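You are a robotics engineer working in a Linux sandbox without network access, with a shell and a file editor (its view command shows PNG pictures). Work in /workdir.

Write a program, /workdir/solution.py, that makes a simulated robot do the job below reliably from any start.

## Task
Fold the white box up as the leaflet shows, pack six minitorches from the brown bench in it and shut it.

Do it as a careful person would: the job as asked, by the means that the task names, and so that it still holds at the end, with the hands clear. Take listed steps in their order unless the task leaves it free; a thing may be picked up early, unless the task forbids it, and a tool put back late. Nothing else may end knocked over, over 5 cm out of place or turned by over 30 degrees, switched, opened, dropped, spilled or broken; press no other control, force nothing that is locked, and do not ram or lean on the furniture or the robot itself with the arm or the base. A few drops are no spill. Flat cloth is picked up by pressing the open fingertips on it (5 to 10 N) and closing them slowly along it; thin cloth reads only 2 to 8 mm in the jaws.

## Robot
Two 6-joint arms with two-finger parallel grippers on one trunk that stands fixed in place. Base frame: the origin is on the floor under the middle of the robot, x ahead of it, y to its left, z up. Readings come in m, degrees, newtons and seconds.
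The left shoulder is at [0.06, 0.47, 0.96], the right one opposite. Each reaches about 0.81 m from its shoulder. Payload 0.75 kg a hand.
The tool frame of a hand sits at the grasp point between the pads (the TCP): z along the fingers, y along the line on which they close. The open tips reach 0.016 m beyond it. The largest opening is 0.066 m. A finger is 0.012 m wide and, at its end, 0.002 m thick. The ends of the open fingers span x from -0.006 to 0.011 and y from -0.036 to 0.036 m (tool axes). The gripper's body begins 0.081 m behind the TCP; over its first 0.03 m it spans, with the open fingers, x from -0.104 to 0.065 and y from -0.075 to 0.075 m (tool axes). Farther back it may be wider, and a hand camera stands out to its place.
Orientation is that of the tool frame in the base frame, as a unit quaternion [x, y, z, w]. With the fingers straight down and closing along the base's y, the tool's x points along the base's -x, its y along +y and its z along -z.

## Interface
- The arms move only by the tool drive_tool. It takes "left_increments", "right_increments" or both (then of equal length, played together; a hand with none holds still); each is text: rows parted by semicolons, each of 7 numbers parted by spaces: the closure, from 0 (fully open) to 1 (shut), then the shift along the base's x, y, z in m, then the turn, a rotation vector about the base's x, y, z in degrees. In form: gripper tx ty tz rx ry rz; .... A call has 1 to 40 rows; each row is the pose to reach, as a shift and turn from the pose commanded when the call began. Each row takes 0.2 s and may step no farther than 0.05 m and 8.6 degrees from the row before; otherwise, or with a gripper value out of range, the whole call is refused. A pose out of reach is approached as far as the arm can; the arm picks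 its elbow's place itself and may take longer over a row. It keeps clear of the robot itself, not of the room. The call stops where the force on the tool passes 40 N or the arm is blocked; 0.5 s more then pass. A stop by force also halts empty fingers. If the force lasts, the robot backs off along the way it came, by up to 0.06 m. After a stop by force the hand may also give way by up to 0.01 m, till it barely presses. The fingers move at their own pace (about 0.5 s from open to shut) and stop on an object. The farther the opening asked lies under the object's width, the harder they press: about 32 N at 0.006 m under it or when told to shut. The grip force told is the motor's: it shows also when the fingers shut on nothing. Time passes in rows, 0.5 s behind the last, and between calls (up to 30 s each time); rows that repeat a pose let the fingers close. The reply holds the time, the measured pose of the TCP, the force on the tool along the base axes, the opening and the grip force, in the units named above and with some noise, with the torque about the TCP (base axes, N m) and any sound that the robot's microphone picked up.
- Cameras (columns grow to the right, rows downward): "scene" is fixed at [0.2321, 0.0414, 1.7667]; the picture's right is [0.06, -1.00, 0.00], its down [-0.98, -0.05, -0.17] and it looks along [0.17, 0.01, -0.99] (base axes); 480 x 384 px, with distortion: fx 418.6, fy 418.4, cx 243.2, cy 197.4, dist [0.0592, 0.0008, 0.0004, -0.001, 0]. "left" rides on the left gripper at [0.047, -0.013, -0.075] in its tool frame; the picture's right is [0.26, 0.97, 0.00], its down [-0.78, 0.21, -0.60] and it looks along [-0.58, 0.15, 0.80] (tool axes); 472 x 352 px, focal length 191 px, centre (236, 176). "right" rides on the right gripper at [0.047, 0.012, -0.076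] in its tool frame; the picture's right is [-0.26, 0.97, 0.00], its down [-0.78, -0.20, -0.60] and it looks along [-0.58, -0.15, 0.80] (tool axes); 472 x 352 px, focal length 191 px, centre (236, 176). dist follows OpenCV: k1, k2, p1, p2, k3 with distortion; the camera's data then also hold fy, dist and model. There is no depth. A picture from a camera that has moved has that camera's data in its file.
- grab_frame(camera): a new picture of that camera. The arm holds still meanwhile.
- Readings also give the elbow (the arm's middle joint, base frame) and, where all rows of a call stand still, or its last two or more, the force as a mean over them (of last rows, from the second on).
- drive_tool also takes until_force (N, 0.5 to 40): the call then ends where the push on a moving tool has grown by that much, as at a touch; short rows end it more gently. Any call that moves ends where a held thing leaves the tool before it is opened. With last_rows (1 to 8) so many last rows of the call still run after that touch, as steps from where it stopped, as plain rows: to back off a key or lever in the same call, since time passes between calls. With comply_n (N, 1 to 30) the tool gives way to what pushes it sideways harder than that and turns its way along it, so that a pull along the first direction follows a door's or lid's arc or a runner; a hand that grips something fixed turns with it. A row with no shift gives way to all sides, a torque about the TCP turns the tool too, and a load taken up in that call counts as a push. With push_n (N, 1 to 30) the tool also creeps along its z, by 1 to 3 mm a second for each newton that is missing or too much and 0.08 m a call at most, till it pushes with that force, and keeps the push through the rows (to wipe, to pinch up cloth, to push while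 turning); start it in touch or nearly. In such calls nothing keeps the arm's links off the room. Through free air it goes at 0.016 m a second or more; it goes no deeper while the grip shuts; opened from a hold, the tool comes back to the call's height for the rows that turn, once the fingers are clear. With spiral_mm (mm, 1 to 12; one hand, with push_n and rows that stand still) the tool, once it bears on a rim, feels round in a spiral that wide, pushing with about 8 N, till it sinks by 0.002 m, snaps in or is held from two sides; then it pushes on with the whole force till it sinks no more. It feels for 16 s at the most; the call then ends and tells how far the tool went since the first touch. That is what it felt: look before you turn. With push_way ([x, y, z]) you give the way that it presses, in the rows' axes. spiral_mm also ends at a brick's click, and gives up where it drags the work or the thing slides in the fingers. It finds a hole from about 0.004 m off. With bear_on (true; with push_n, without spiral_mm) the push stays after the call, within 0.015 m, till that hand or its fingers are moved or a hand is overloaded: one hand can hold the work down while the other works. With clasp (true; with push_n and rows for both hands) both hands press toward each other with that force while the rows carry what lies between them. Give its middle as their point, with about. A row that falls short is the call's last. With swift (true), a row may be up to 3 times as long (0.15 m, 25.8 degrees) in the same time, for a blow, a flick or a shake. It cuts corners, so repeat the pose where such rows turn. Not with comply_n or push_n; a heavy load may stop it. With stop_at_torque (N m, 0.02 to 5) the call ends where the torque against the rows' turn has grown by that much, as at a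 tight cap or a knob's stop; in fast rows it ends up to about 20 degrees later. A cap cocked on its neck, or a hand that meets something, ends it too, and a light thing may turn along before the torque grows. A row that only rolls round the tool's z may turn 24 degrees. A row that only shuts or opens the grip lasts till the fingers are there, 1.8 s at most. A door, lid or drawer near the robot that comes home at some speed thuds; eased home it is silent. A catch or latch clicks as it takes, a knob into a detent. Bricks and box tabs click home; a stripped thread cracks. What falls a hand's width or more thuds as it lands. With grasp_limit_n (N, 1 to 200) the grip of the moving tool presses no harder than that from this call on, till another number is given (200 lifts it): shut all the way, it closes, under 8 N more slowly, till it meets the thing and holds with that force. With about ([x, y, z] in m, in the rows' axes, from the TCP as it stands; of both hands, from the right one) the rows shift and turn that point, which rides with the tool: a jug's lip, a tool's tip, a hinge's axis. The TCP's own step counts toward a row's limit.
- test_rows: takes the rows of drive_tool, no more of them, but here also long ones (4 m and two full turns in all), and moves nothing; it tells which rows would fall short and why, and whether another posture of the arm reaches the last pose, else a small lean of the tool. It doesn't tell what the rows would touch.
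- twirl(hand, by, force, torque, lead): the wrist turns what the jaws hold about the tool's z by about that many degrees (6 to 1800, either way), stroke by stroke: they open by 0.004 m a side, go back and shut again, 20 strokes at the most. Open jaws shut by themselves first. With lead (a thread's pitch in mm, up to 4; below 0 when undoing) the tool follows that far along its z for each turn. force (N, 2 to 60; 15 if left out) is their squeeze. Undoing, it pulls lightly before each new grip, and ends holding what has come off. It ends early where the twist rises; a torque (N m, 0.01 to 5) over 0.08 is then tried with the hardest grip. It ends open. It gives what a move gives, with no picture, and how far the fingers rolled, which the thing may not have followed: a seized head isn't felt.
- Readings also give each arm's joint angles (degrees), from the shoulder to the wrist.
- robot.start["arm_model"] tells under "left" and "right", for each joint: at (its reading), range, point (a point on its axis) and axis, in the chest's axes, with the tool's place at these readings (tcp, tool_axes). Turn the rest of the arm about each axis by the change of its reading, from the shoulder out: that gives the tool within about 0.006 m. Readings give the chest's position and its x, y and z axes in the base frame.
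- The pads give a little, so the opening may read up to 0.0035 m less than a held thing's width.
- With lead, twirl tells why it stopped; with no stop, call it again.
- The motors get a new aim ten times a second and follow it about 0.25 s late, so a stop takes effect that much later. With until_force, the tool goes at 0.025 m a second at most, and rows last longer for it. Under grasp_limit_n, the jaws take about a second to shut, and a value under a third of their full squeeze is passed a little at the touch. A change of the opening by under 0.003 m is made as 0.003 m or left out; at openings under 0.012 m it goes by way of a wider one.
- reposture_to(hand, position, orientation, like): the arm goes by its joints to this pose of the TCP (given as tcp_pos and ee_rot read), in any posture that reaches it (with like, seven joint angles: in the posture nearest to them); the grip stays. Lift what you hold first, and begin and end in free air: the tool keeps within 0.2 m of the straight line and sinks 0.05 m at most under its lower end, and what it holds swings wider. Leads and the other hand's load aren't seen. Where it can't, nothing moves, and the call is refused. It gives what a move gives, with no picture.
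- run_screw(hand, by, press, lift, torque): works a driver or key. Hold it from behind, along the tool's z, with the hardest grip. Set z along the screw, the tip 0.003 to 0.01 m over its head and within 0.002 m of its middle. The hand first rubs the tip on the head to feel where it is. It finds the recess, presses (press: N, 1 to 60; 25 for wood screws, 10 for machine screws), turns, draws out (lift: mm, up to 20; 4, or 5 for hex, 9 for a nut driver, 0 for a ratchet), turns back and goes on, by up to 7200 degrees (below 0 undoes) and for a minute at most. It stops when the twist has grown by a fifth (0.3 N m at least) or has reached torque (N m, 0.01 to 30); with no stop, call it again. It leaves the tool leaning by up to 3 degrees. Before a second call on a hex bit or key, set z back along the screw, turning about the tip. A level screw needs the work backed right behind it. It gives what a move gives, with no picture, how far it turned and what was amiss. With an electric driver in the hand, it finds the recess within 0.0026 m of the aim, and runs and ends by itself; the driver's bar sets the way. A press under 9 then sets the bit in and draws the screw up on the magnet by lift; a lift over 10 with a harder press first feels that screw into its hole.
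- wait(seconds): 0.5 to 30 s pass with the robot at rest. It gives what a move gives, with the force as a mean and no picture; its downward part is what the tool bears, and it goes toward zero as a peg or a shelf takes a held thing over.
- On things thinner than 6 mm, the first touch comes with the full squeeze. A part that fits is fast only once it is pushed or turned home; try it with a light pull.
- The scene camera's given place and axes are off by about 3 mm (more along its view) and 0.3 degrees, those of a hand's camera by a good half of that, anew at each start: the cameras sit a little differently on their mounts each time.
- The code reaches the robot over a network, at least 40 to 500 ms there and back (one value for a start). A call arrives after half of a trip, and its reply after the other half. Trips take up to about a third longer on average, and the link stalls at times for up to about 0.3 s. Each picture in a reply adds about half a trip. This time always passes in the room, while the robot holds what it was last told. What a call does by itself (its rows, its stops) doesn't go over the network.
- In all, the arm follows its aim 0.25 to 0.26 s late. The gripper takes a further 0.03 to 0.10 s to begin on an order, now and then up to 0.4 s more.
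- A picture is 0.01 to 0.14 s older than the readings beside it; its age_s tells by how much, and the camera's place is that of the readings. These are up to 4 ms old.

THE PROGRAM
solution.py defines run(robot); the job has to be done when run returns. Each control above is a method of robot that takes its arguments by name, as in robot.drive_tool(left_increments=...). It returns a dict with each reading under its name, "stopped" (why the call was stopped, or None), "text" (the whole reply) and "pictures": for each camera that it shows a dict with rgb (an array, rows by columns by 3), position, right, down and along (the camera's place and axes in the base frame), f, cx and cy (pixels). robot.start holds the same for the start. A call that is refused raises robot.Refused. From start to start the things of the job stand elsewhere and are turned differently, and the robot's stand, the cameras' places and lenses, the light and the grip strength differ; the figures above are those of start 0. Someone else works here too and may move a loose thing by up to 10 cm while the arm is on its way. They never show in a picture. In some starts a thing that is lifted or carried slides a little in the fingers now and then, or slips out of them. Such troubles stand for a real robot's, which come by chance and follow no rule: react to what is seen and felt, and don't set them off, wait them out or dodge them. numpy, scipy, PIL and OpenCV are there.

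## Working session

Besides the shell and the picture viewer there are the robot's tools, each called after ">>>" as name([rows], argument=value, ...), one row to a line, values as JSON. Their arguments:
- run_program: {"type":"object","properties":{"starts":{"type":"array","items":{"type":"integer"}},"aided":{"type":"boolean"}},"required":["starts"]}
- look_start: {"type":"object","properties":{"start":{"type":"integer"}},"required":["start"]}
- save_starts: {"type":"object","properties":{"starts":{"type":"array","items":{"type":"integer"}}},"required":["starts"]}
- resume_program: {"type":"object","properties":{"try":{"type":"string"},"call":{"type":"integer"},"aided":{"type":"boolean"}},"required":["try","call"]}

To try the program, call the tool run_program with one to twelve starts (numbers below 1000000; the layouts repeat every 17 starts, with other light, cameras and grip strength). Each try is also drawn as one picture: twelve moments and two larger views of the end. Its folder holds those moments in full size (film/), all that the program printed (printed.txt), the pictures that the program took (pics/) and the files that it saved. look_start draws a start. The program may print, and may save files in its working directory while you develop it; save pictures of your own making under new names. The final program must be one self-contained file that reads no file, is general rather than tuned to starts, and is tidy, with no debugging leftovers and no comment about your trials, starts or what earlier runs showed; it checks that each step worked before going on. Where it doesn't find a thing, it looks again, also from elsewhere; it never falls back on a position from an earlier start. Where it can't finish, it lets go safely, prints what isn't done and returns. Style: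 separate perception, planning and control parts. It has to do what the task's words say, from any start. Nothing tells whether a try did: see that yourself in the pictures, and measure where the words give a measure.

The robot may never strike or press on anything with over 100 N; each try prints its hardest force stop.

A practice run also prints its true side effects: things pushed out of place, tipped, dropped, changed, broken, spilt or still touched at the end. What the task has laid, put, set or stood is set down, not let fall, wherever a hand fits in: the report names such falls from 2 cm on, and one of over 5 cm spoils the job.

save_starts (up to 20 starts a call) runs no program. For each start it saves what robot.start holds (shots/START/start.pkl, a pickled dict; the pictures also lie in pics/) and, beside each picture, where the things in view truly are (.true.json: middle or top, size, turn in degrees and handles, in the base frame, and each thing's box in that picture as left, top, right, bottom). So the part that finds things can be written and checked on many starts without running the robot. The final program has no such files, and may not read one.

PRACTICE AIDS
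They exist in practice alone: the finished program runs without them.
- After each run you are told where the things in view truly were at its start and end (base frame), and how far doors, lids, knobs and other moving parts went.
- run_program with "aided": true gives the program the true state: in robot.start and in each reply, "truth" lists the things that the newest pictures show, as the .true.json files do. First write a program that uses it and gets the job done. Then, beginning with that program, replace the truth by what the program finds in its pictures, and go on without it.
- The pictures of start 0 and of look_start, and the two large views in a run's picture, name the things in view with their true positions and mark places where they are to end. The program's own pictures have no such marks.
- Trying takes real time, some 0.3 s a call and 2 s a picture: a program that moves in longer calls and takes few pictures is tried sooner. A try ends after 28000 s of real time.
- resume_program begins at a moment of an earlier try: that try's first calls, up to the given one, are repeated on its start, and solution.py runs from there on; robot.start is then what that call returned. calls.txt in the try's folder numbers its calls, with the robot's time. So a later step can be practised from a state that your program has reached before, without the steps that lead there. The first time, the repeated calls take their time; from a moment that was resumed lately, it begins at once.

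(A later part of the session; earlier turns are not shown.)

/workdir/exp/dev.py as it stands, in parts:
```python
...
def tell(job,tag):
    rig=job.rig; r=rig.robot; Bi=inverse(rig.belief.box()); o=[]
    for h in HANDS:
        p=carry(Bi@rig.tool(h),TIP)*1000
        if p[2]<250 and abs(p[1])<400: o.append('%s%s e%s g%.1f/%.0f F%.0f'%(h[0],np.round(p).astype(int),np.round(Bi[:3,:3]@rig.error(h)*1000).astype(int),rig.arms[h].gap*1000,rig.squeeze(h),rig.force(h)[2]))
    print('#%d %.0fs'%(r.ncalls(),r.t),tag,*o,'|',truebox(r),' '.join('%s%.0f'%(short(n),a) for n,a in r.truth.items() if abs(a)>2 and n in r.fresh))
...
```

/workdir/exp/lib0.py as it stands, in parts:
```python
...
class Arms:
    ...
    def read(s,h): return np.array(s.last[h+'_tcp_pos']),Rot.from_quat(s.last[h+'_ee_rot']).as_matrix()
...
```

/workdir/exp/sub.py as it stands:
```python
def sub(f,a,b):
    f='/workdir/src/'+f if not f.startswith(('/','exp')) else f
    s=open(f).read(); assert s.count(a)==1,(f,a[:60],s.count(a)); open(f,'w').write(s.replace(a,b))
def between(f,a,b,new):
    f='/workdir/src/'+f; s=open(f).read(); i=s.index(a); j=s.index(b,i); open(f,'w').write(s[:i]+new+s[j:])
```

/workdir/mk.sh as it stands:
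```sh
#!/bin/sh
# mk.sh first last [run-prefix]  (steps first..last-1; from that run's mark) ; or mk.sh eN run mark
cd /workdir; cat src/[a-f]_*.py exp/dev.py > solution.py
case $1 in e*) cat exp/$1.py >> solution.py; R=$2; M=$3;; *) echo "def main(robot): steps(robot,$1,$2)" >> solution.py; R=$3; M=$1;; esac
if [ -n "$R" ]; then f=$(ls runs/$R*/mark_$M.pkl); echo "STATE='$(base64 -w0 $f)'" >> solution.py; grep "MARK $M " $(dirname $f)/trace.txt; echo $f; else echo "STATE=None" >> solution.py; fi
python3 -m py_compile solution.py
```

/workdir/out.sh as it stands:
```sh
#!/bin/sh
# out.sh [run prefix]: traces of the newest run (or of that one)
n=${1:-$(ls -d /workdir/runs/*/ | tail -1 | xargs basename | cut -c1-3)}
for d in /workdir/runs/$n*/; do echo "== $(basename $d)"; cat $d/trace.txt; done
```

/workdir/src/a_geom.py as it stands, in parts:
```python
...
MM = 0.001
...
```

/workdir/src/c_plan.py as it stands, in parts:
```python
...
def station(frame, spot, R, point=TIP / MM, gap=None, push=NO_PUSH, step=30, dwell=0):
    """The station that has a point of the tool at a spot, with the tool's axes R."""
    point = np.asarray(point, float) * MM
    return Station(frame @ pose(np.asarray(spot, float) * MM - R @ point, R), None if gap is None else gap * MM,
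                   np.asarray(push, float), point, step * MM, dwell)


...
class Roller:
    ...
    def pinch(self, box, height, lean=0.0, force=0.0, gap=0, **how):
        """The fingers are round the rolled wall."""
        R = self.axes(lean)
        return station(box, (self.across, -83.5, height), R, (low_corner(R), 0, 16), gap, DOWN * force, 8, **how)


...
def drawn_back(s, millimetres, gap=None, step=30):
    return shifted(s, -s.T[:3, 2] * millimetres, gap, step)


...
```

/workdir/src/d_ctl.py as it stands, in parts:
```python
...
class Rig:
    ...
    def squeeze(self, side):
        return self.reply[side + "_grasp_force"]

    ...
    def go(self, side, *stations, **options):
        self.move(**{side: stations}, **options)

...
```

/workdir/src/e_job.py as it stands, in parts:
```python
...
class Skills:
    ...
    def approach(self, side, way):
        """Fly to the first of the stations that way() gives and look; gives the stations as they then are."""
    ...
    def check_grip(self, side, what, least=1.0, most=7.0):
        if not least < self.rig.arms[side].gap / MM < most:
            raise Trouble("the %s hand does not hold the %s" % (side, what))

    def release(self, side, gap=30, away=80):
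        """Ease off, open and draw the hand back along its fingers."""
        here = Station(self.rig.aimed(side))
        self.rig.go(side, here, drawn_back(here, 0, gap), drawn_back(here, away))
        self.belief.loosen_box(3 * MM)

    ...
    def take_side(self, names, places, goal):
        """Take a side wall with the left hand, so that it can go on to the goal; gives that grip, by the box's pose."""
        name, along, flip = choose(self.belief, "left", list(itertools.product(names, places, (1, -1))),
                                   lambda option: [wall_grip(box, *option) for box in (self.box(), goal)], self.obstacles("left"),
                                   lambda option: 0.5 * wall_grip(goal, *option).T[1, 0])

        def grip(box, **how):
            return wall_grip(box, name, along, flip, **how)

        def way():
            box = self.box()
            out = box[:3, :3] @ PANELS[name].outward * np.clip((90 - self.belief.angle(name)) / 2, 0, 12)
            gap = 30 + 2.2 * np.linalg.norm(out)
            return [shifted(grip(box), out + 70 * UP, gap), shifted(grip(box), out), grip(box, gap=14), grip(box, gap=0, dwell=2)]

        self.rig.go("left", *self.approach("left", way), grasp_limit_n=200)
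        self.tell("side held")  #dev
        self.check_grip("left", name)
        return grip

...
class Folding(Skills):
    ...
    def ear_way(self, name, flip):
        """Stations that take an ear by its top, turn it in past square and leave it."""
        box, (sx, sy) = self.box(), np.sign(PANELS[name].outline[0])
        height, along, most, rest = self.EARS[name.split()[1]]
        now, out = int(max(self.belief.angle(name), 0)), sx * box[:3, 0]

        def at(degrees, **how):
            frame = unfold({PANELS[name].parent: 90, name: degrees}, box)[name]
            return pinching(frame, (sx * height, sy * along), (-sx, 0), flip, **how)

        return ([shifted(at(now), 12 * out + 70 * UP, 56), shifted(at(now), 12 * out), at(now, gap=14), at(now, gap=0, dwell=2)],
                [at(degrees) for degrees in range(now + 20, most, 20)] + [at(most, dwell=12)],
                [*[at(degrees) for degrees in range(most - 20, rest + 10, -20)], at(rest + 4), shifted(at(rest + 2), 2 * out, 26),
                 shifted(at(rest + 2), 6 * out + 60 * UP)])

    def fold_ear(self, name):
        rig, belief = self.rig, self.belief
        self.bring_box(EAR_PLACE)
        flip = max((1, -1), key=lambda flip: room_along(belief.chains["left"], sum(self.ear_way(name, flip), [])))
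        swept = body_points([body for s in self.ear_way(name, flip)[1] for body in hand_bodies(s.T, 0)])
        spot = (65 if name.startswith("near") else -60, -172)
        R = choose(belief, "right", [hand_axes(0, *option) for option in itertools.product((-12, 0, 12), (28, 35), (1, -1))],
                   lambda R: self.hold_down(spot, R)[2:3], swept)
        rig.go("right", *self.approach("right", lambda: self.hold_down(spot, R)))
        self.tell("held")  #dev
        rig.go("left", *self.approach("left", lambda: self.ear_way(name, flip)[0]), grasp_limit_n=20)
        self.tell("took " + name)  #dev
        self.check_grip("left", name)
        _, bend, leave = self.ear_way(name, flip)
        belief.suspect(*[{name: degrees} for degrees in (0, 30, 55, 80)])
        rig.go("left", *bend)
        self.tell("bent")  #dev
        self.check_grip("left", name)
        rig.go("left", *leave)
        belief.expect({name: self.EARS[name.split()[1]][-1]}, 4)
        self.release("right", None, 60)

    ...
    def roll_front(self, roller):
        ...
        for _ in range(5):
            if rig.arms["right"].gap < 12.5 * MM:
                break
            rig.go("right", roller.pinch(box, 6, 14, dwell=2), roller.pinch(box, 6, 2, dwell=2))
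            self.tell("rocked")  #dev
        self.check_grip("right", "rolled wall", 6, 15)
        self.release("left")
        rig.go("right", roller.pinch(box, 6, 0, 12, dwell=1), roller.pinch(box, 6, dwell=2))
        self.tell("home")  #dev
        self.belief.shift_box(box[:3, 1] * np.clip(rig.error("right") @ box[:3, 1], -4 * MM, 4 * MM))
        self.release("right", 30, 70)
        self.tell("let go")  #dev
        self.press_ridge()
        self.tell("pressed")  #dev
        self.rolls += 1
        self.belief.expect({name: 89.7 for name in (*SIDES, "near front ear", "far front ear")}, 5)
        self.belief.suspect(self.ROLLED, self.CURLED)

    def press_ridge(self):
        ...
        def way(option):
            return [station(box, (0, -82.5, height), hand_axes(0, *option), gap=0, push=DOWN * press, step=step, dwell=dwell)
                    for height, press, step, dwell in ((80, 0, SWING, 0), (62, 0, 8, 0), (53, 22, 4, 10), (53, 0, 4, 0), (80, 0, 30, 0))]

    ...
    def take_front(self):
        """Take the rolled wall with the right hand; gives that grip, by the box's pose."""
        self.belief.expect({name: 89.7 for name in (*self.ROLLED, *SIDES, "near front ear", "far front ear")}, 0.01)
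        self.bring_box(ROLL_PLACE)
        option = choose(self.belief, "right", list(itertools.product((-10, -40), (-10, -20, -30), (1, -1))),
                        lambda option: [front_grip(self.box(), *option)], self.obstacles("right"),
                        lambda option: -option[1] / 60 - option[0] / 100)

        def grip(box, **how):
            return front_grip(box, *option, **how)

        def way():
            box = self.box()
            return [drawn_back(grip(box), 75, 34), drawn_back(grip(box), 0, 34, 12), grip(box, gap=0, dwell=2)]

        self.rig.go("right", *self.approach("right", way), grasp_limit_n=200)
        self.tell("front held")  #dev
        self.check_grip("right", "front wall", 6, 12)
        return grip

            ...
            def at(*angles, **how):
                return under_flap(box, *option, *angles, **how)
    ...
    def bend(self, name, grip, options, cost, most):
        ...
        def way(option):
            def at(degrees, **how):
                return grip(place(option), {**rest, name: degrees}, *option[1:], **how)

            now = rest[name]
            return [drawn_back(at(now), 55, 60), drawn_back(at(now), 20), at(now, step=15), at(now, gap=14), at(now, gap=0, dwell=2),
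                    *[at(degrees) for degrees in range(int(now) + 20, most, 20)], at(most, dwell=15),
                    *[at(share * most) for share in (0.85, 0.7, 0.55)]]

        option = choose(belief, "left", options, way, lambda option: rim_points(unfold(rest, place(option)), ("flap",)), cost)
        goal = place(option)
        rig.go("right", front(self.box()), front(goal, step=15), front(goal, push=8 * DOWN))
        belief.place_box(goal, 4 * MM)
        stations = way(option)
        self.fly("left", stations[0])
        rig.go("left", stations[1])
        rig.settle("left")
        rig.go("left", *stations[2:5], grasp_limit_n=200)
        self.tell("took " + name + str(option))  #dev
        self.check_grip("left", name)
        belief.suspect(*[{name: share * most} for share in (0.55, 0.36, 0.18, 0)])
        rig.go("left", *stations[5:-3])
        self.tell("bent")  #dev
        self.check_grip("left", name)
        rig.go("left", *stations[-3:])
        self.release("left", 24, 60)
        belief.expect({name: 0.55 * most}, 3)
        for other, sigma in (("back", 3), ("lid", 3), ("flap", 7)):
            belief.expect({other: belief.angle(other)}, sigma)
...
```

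>>> resume_program(try="061_start2", call=125, aided=true)

```text
start 2: the program ran to its end; ended at 535 s after 53 calls; force stops 0; side effects: none; picture: runs/064_start2/film.png
truly, at the start (base frame, m): white box middle [0.447, 0.198, 0.741], turned -2.0 degrees; minitorch middle [0.416, -0.129, 0.749], turned -12.0 degrees; white box inside top [0.447, 0.2, 0.743], turned -2.0 degrees; minitorch middle [0.45, -0.045, 0.749], turned -4.0 degrees; minitorch middle [0.311, -0.116, 0.749], turned -16.0 degrees; minitorch middle [0.36, -0.059, 0.749], turned -1.0 degrees; minitorch middle [0.548, -0.069, 0.749], turned 5.0 degrees; minitorch middle [0.606, -0.141, 0.749], turned -22.0 degrees; white box left front ear middle [0.317, 0.091, 0.741], turned to -0.0 degrees (shut 90.0, open 0.0); white box left side middle [0.322, 0.203, 0.741], turned to 0.0 degrees (shut 90.0, open 0.0); white box front wall middle [0.443, 0.087, 0.741], turned to -0.0 degrees (shut 90.0, open 0.0); white box wall top middle [0.442, 0.06, 0.741], turned to -0.0 degrees (shut 90.0, open 0.0); white box inner wall middle [0.441, 0.033, 0.741], turned to -0.0 degrees (shut 90.0, open 0.0); white box left back ear middle [0.326, 0.313, 0.741], turned to 0.0 degrees (shut 90.0, open 0.0); white box back wall middle [0.452, 0.309, 0.741], turned to -0.0 degrees (shut 90.0, open 0.0); white box right front ear middle [0.568, 0.081, 0.741], turned to -0.0 degrees (shut 90.0, open 0.0)
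truly, at the end (base frame, m): white box middle [0.334, 0.126, 0.741], turned -1.0 degrees; minitorch middle [0.416, -0.129, 0.749], turned -12.0 degrees; white box inside top [0.334, 0.127, 0.743], turned -1.0 degrees; minitorch middle [0.45, -0.045, 0.749], turned -4.0 degrees; minitorch middle [0.311, -0.116, 0.749], turned -16.0 degrees; minitorch middle [0.36, -0.059, 0.749], turned -1.0 degrees; minitorch middle [0.548, -0.069, 0.749], turned 5.0 degrees; minitorch middle [0.606, -0.141, 0.749], turned -22.0 degrees; white box lid flap middle [0.341, 0.443, 0.742], turned to 0.0 degrees (shut 90.0, open 0.0); white box left lid wing middle [0.223, 0.347, 0.742], turned to 0.4 degrees (shut 90.0, open 0.0); white box lid middle [0.339, 0.342, 0.741], turned to 0.0 degrees (shut 90.0, open 0.0); white box right lid wing middle [0.454, 0.342, 0.742], turned to 0.4 degrees (shut 90.0, open 0.0); white box left back ear middle [0.261, 0.21, 0.766], turned to 91.1 degrees (shut 90.0, open 0.0); white box back wall middle [0.336, 0.236, 0.741], turned to -0.0 degrees (shut 90.0, open 0.0); white box right back ear middle [0.41, 0.206, 0.766], turned to 92.8 degrees (shut 90.0, open 0.0)
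truly, parts that move: white box left front ear turns from 90 (shut) to 0 (open) degrees: -0 at the start, -0.3 to 139 on the way, 89.6 at the end; white box left side turns from 90 (shut) to 0 (open) degrees: 0 at the start, 0 to 116.1 on the way, 89.2 at the end; white box front wall turns from 90 (shut) to 0 (open) degrees: -0 at the start, -0.3 to 92.3 on the way, 89.4 at the end; white box wall top turns from 90 (shut) to 0 (open) degrees: -0 at the start, -0.2 to 97.6 on the way, 89.5 at the end; white box inner wall turns from 90 (shut) to 0 (open) degrees: -0 at the start, -0 to 109.5 on the way, 89.6 at the end; white box left back ear turns from 90 (shut) to 0 (open) degrees: 0 at the start, 0 to 159.5 on the way, 91.1 at the end; white box back wall turns from 90 (shut) to 0 (open) degrees: -0 at the start, -0.2 to 6.5 on the way, -0 at the end; white box right front ear turns from 90 (shut) to 0 (open) degrees: -0 at the start, -0.3 to 139.9 on the way, 89.6 at the end
Not yet done: fold up the front wall and roll it.
The end
```

```bash
cd /workdir && ./out.sh | cut -c1-190 | sed -n '4,30p'; ./mk.sh 7 8 061_start15;  grep -n "MARK 7\|mishap" runs/061_start15/trace.txt
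```

```text
  see#127 left ok 1.00 x1  d(-6 2 1) NS66 NFE77 NBE91/92 FS66/66 FFE77/78 FBE94/93
#128 365s side held l[102  34  16] e[ 0 -1  2] g3.6/5 F-1 | 382 228 742 y-1 t0 NBE92 FFE78 FS83 FBE93
#130 372s lifted l[81 35 89] e[0 0 0] g3.6/5 F-4 r[  22 -203   23] e[0 2 1] g0.0/16 F5 | 374 229 780 y-1 t19 NFE77 FFE78 FS85 FBE93
#133 381s raised l[101  35   4] e[ -3   4 -10] g3.3/5 F8 r[  32 -156   56] e[-2  1  0] g0.0/17 F-8 | 337 127 745 y-2 t2 NFE77 front28 ridge8 inner7 back2 FFE78 FS86 FBE93
#134 388s swept l[97 36  2] e[ -7   5 -12] g4.0/6 F9 r[-13 -68  53] e[-8  4  7] g52.1/0 F10 | 331 136 741 y-6 t0 NFE126 front92 ridge61 inner12 FFE119 FS84 FBE93
#136 399s dithered l[97 36  2] e[ -7   4 -12] g3.6/6 F8 r[-11 -67  54] e[-6  5  4] g48.8/0 F-1 | 331 136 741 y-6 t0 NFE108 front91 ridge69 inner7 FFE94 FS87 FBE93
#137 401s astride l[97 36  2] e[ -7   5 -12] g3.3/5 F9 r[-10 -63  43] e[-5  9 16] g42.9/0 F16 | 331 136 741 y-6 t0 NFE106 front91 ridge87 inner14 FFE94 FS89 FBE93
#139 412s dithered l[97 36  2] e[ -7   5 -12] g3.6/5 F9 r[ -9 -70  53] e[-4  2  3] g50.2/0 F-3 | 331 136 741 y-6 t0 NFE90 front84 ridge78 inner6 FFE89 FS87 FBE93
#140 415s astride l[97 36  2] e[ -7   5 -12] g3.6/5 F9 r[ -9 -65  35] e[-4  7  8] g43.6/1 F10 | 331 136 741 y-6 t0 NFE92 front90 ridge96 inner23 FFE93 FS91 FBE93
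#142 420s pinched l[94 31  2] e[-10   0 -12] g3.0/4 F9 r[ -5 -76  16] e[0 8 9] g21.1/20 F-0 | 329 124 741 y-2 t0 NFE90 front89 ridge95 inner64 FFE90 FS90 FBE93
#143 422s rocked l[93 31  2] e[-11   0 -12] g3.0/4 F9 r[ -4 -79  17] e[ 1  4 10] g16.5/17 F7 | 329 123 741 y-2 t0 NFE90 front89 ridge80 inner87 FFE90 FS89 FBE93
#144 425s rocked l[94 31  2] e[-10   0 -12] g2.6/3 F8 r[ -3 -81  16] e[2 3 8] g14.9/14 F9 | 329 122 741 y-1 t0 NFE90 front89 ridge75 inner95 FFE90 FS88 FBE93
#145 429s rocked l[94 31  2] e[-10   0 -12] g2.6/3 F9 r[ -3 -81  15] e[2 2 7] g13.9/21 F7 | 330 122 741 y-1 t0 NFE90 front89 ridge74 inner98 FFE90 FS88 FBE93
#146 432s rocked l[94 31  2] e[-10   0 -12] g2.6/4 F9 r[ -4 -83  14] e[1 1 6] g11.6/16 F7 | 329 122 741 y-1 t0 NFE90 front90 ridge70 inner105 FFE90 FS88 FBE93
#148 437s home l[106  31  96] e[2 0 2] g30.0/0 F-5 r[ -3 -81  13] e[2 2 6] g8.6/18 F-3 | 331 125 742 y-1 t0 NFE90 NS88 front90 ridge73 inner107 FFE90 FS88 FBE93
#149 439s let go l[107  28  96] e[3 0 3] g30.0/0 F-4 r[-24 -87  76] e[ 1 -1  1] g29.7/0 F-3 | 330 124 742 y-1 t0 NFE90 NS88 front90 ridge70 inner108 FFE90 FS88 FBE93
#153 450s pressed l[108  27  99] e[ 4 -1  5] g30.0/0 F-4 r[ -1 -82  80] e[0 1 0] g0.0/16 F-6 | 331 125 742 y-1 t0 NFE90 NS88 front90 ridge70 inner108 FFE90 FS88 FBE93
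  see#156 left ok 0.99 x16 [0.99, 0.99] d(-4 2 0) front88 ridge55/70 inner39/108 NS88/88 NFE90/90 NBE91/91 FS88/88 FFE90 FBE94/93
Not yet done: fold up the front wall and roll it.
  see#158 left ok 0.99 x1  d(-4 2 0) front88/90 ridge55/70 inner39/108 NS88 NFE90 NBE91/91 FS87/88 FFE90/90 FBE94/93
#159 470s side held l[103  33  20] e[ 1 -2  6] g2.3/21 F-0 | 332 125 741 y-1 t0 front90 ridge70 inner108 NBE91 FFE90 FS88 FBE93
#162 482s swept l[103  33  19] e[ 1 -2  5] g2.0/21 F24 r[ -8 -70  45] e[-3 -3 -3] g41.9/0 F3 | 332 125 741 y-1 t0 NFE90 NS88 front90 ridge70 inner107 FFE90 FS90 FBE93
#164 493s dithered l[103  33  19] e[ 1 -2  5] g2.0/21 F24 r[ -7 -75  47] e[-2 -3 -3] g50.5/0 F-6 | 332 125 741 y-1 t0 NFE90 NS88 front90 ridge70 inner106 FFE90 FS90 FBE93
#165 496s astride l[103  33  19] e[ 1 -2  5] g2.0/21 F24 r[ -6 -77  21] e[-1 -5 -6] g43.6/0 F3 | 332 125 741 y-1 t0 NFE90 NS88 front90 ridge70 inner105 FFE90 FS90 FBE93
#167 501s pinched l[103  33  19] e[ 1 -2  5] g2.0/21 F23 r[ -4 -84   8] e[1 0 1] g8.6/19 F-2 | 332 126 742 y-1 t0 NFE90 NS88 front90 ridge71 inner110 FFE90 FS90 FBE93
#169 506s home l[100  36  94] e[-1  1  1] g30.0/0 F-5 r[ -4 -85  10] e[ 1 -1  2] g8.6/18 F-6 | 333 125 743 y-1 t0 NFE90 NS88 front90 ridge75 inner106 FFE90 FS89 FBE93
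#170 508s let go l[101  38  95] e[0 1 1] g30.0/0 F-5 r[-25 -85  71] e[ 0 -3 -3] g30.4/0 F-6 | 333 125 742 y-1 t0 NFE90 NS88 front90 ridge74 inner104 FFE90 FS88 FBE93
MARK 7 137
runs/061_start15/mark_7.pkl
73:MARK 7 137
83:A mishap (fold up the front wall and roll it): the right hand does not hold the rolled wall.
96:A mishap (fold up the front wall and roll it): the inner wall is jammed on an ear.
112:A mishap (fold up the front wall and roll it): the inner wall is jammed on an ear.
128:A mishap (fold up the front wall and roll it): the inner wall is jammed on an ear.
```

```bash
cd /workdir && python3 - <<'E'
exec(open('exp/sub.py').read())
f='e_job.py'
sub(f,'''        self.tell("home")  #dev
''','''        self.tell("home")  #dev
        rig.go("right", roller.pinch(box, 6, dwell=2), roller.pinch(box, 6, 0, 24, dwell=4), grasp_limit_n=12)
        self.tell("slid")  #dev
        rig.go("right", roller.pinch(box, 6, dwell=1), grasp_limit_n=200)
''')
sub(f,'''station(box, (0, -82.5, height)''','''station(box, (0, -81, height)''')
sub(f,'''    def release(self, side''','''    def grasp(self, side, stations, what, least=1.0, most=7.0, limit=200):
        """Go to a grip and make sure of it; fingers that have stopped short on slanting card are shut anew."""
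        rig = self.rig
        rig.go(side, *stations, grasp_limit_n=limit)
        for _ in range(2):
            if rig.squeeze(side) < 10:
                self.tell("slack")  #dev
                rig.go(side, drawn_back(stations[-1], 0, rig.arms[side].gap / MM + 5), stations[-1])
        self.tell("took " + what)  #dev
        self.check_grip(side, what, least, most)

    def release(self, side''')
sub(f,'''        self.rig.go("left", *self.approach("left", way), grasp_limit_n=200)
        self.tell("side held")  #dev
        self.check_grip("left", name)
''','''        self.grasp("left", self.approach("left", way), name)
''')
sub(f,'''grip(box, gap=14), grip(box, gap=0, dwell=2)]

        self.grasp''','''grip(box, gap=14), grip(box, gap=0, dwell=3)]

        self.grasp''')
sub(f,'''        rig.go("left", *self.approach("left", lambda: self.ear_way(name, flip)[0]), grasp_limit_n=20)
        self.tell("took " + name)  #dev
        self.check_grip("left", name)
''','''        self.grasp("left", self.approach("left", lambda: self.ear_way(name, flip)[0]), name, limit=20)
''')
sub(f,'''at(now, gap=14), at(now, gap=0, dwell=2)],''','''at(now, gap=14), at(now, gap=0, dwell=3)],''')
sub(f,'''        self.rig.go("right", *self.approach("right", way), grasp_limit_n=200)
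        self.tell("front held")  #dev
        self.check_grip("right", "front wall", 6, 12)
''','''        self.grasp("right", self.approach("right", way), "front wall", 6, 12)
''')
sub(f,'''drawn_back(grip(box), 0, 34, 12), grip(box, gap=0, dwell=2)]''','''drawn_back(grip(box), 0, 34, 12), grip(box, gap=0, dwell=3)]''')
sub(f,'''        rig.go("left", *stations[2:5], grasp_limit_n=200)
        self.tell("took " + name + str(option))  #dev
        self.check_grip("left", name)
''','''        self.grasp("left", stations[2:5], name)
''')
sub(f,'''at(now, gap=14), at(now, gap=0, dwell=2),
''','''at(now, gap=14), at(now, gap=0, dwell=3),
''')
E
./mk.sh 7 8 061_start2
```

```text
MARK 7 125
runs/061_start2/mark_7.pkl
```

>>> resume_program(try="061_start2", call=125, aided=true)

```text
start 2: the program ran to its end; ended at 457 s after 31 calls; force stops 0; side effects: none; picture: runs/065_start2/film.png
truly, at the start (base frame, m): white box middle [0.447, 0.198, 0.741], turned -2.0 degrees; minitorch middle [0.416, -0.129, 0.749], turned -12.0 degrees; white box inside top [0.447, 0.2, 0.743], turned -2.0 degrees; minitorch middle [0.45, -0.045, 0.749], turned -4.0 degrees; minitorch middle [0.311, -0.116, 0.749], turned -16.0 degrees; minitorch middle [0.36, -0.059, 0.749], turned -1.0 degrees; minitorch middle [0.548, -0.069, 0.749], turned 5.0 degrees; minitorch middle [0.606, -0.141, 0.749], turned -22.0 degrees; white box left front ear middle [0.317, 0.091, 0.741], turned to -0.0 degrees (shut 90.0, open 0.0); white box left side middle [0.322, 0.203, 0.741], turned to 0.0 degrees (shut 90.0, open 0.0); white box front wall middle [0.443, 0.087, 0.741], turned to -0.0 degrees (shut 90.0, open 0.0); white box wall top middle [0.442, 0.06, 0.741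], turned to -0.0 degrees (shut 90.0, open 0.0); white box inner wall middle [0.441, 0.033, 0.741], turned to -0.0 degrees (shut 90.0, open 0.0); white box left back ear middle [0.326, 0.313, 0.741], turned to 0.0 degrees (shut 90.0, open 0.0); white box back wall middle [0.452, 0.309, 0.741], turned to -0.0 degrees (shut 90.0, open 0.0); white box right front ear middle [0.568, 0.081, 0.741], turned to -0.0 degrees (shut 90.0, open 0.0)
truly, at the end (base frame, m): white box middle [0.341, 0.122, 0.742], turned 0.0 degrees; minitorch middle [0.416, -0.129, 0.749], turned -12.0 degrees; white box inside top [0.341, 0.123, 0.743], turned 0.0 degrees; minitorch middle [0.45, -0.045, 0.749], turned -4.0 degrees; minitorch middle [0.311, -0.116, 0.749], turned -16.0 degrees; minitorch middle [0.36, -0.059, 0.749], turned -1.0 degrees; minitorch middle [0.548, -0.069, 0.749], turned 5.0 degrees; minitorch middle [0.606, -0.141, 0.749], turned -22.0 degrees; white box lid flap middle [0.344, 0.439, 0.741], turned to 0.0 degrees (shut 90.0, open 0.0); white box left lid wing middle [0.228, 0.342, 0.742], turned to 1.1 degrees (shut 90.0, open 0.0); white box lid middle [0.343, 0.338, 0.741], turned to 0.0 degrees (shut 90.0, open 0.0); white box right lid wing middle [0.459, 0.34, 0.742], turned to 0.4 degrees (shut 90.0, open 0.0); white box left back ear middle [0.267, 0.205, 0.766], turned to 91.2 degrees (shut 90.0, open 0.0); white box back wall middle [0.342, 0.232, 0.742], turned to -0.0 degrees (shut 90.0, open 0.0)
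truly, parts that move: white box left front ear turns from 90 (shut) to 0 (open) degrees: -0 at the start, -0 to 77.5 on the way, 77.5 at the end; white box left side turns from 90 (shut) to 0 (open) degrees: 0 at the start, 0 to 90 on the way, 89.2 at the end; white box front wall turns from 90 (shut) to 0 (open) degrees: -0 at the start, -0.2 to 91.5 on the way, 89.4 at the end; white box wall top turns from 90 (shut) to 0 (open) degrees: -0 at the start, -0.1 to 89 on the way, 89 at the end; white box inner wall turns from 90 (shut) to 0 (open) degrees: -0 at the start, -0 to 109.4 on the way, 90.1 at the end; white box left back ear turns from 90 (shut) to 0 (open) degrees: 0 at the start, 0 to 91.6 on the way, 91.2 at the end; white box back wall turns from 90 (shut) to 0 (open) degrees: -0 at the start, -0.8 to 5.4 on the way, -0 at the end; white box right front ear turns from 90 (shut) to 0 (open) degrees: -0 at the start, -0 to 112.5 on the way, 89.6 at the end
The end
```

```bash
cd /workdir && ./out.sh | cut -c1-190 | sed -n '4,30p'
```

```text
  see#127 left ok 1.00 x0  d(-6 2 1) NS66 NFE77 NBE91/92 FS66/66 FFE77/78 FBE94/93
#128 365s slack l[102  34  16] e[ 1 -1  2] g3.6/6 F0 | 382 229 742 y-1 t0 NBE92 FFE78 FS84 FBE93
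#129 368s took far side l[101  34  17] e[ 0 -1  3] g2.0/21 F0 | 384 228 742 y-1 t0 NBE92 FFE78 FS89 FBE93
#131 375s lifted l[81 35 89] e[0 0 0] g2.0/22 F-3 r[  20 -204   21] e[-1  1 -1] g0.0/16 F6 | 375 228 782 y0 t19 NBE92 FFE78 FS92 FBE93
#134 384s raised l[102  35  16] e[3 1 2] g2.0/21 F18 r[  27 -153   58] e[-1  1  2] g0.0/16 F-8 | 343 122 741 y-1 t0 front36 inner7 NBE92 FFE86 FS90 FBE93
#135 390s swept l[101  35  15] e[3 2 2] g2.0/21 F18 r[-12 -70  51] e[-7  2  5] g50.8/0 F11 | 342 122 741 y-2 t0 NS78 front92 inner13 NBE92 FFE112 FS90 FBE93
#137 401s dithered l[101  35  16] e[3 2 2] g2.0/21 F19 r[ -9 -71  50] e[-4  0 -1] g48.8/0 F-3 | 342 122 741 y-2 t0 NS88 front84 inner7 NBE92 FFE89 FS90 FBE93
#138 403s astride l[101  35  15] e[3 1 2] g2.0/21 F19 r[ -8 -71  28] e[-3  1  0] g43.6/1 F6 | 342 122 741 y-2 t0 NS90 front88 inner32 NBE92 FFE90 FS90 FBE93
#140 409s pinched l[100  33  15] e[1 0 2] g2.0/22 F18 r[ -6 -77  11] e[-1  6  4] g23.1/18 F-0 | 341 119 742 y-1 t0 NS90 front89 inner66 NBE91 FFE90 FS90 FBE93
#141 412s rocked l[99 33 15] e[1 0 2] g2.0/21 F19 r[ -6 -82  11] e[-1  2  4] g14.9/18 F5 | 341 118 741 y-1 t0 NS88 front89 inner97 NBE91 FFE90 FS90 FBE93
#142 415s rocked l[99 33 15] e[1 0 1] g2.0/21 F18 r[ -6 -83  11] e[0 0 4] g12.5/13 F5 | 341 118 741 y0 t0 NS88 front89 inner104 NBE91 FFE90 FS90 FBE93
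#143 417s rocked l[99 33 15] e[1 0 1] g2.0/21 F19 r[ -6 -83  11] e[0 0 3] g12.2/13 F8 | 341 118 741 y0 t0 NS88 front90 inner104 NBE91 FFE90 FS90 FBE93
#145 423s home l[99 34 95] e[1 1 1] g30.0/0 F-6 r[ -5 -83  11] e[0 0 3] g8.3/18 F-0 | 342 120 742 y-1 t0 NS88 front90 inner107 NBE91 FFE90 FS88 FBE93
   #146 SAYS ['heard: click, click']
#146 426s slid l[100  34  96] e[1 1 2] g30.0/0 F-5 r[ -7 -84   4] e[-2  0 -4] g8.6/11 F26 | 341 120 742 y-1 t0 NS89 front90 inner100 NBE91 FFE90 FS89 FBE93
#148 430s let go l[100  32  97] e[2 0 3] g30.0/0 F-4 r[-22 -86  76] e[ 2 -1  1] g30.4/0 F-4 | 341 121 742 y-1 t0 NS89 front90 inner99 NBE91 FFE90 FS89 FBE93
#152 441s pressed l[101  32  99] e[3 0 5] g30.0/0 F-2 r[ -2 -78  79] e[-2  3 -1] g0.0/16 F-5 | 341 122 742 y0 t0 NS89 front89 inner90 NBE91 FFE90 FS89 FBE93
  see#155 left ok 0.94 x0 [0.94, 0.94] d(-4 2 -0) front88/89 ridge90/89 inner90/90 NS88/89 NFE90 NBE91/91 FS89/89 FFE90 FBE93/93
MARK end 155
The end
```

```bash
cd /workdir && ./mk.sh 0 99 && timeout 500 python3 exp/dry.py 4 2>&1 | tail -25 | cut -c1-170
```

```text
   CLEARANCE 8 let go ['right']
      far 533 time 411
STEP 8 raise the back wall and the lid 0s
      far 407 time 450
STEP 9 fold in the far wing 0s
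      far 535 time 506
STEP 10 fold in the near wing 0s
      far 435 time 559
STEP 11 fold in the flap 0s
      far 393 time 608
STEP 12 pack six torches 0s
   laid left [376. 164.] ((-30, 1), 0)
   laid left [294. 164.] ((0, 1), 0)
   laid right [330. -20.] ((0, 1), 0)
   laid left [376. 123.] ((0, -1), 7)
   laid right [294. 123.] ((0, 1), 14)
   laid right [330. -20.] ((0, 1), 0)
   laid left [376.  82.] ((0, -1), 0)
   CLEARANCE 10 carried ['right']
   CLEARANCE 10 laid ['right']
   laid right [294.  82.] ((-30, 1), 0)
      far 480 time 849
STEP 13 shut the box 0s
      far 412 time 901
The end
```

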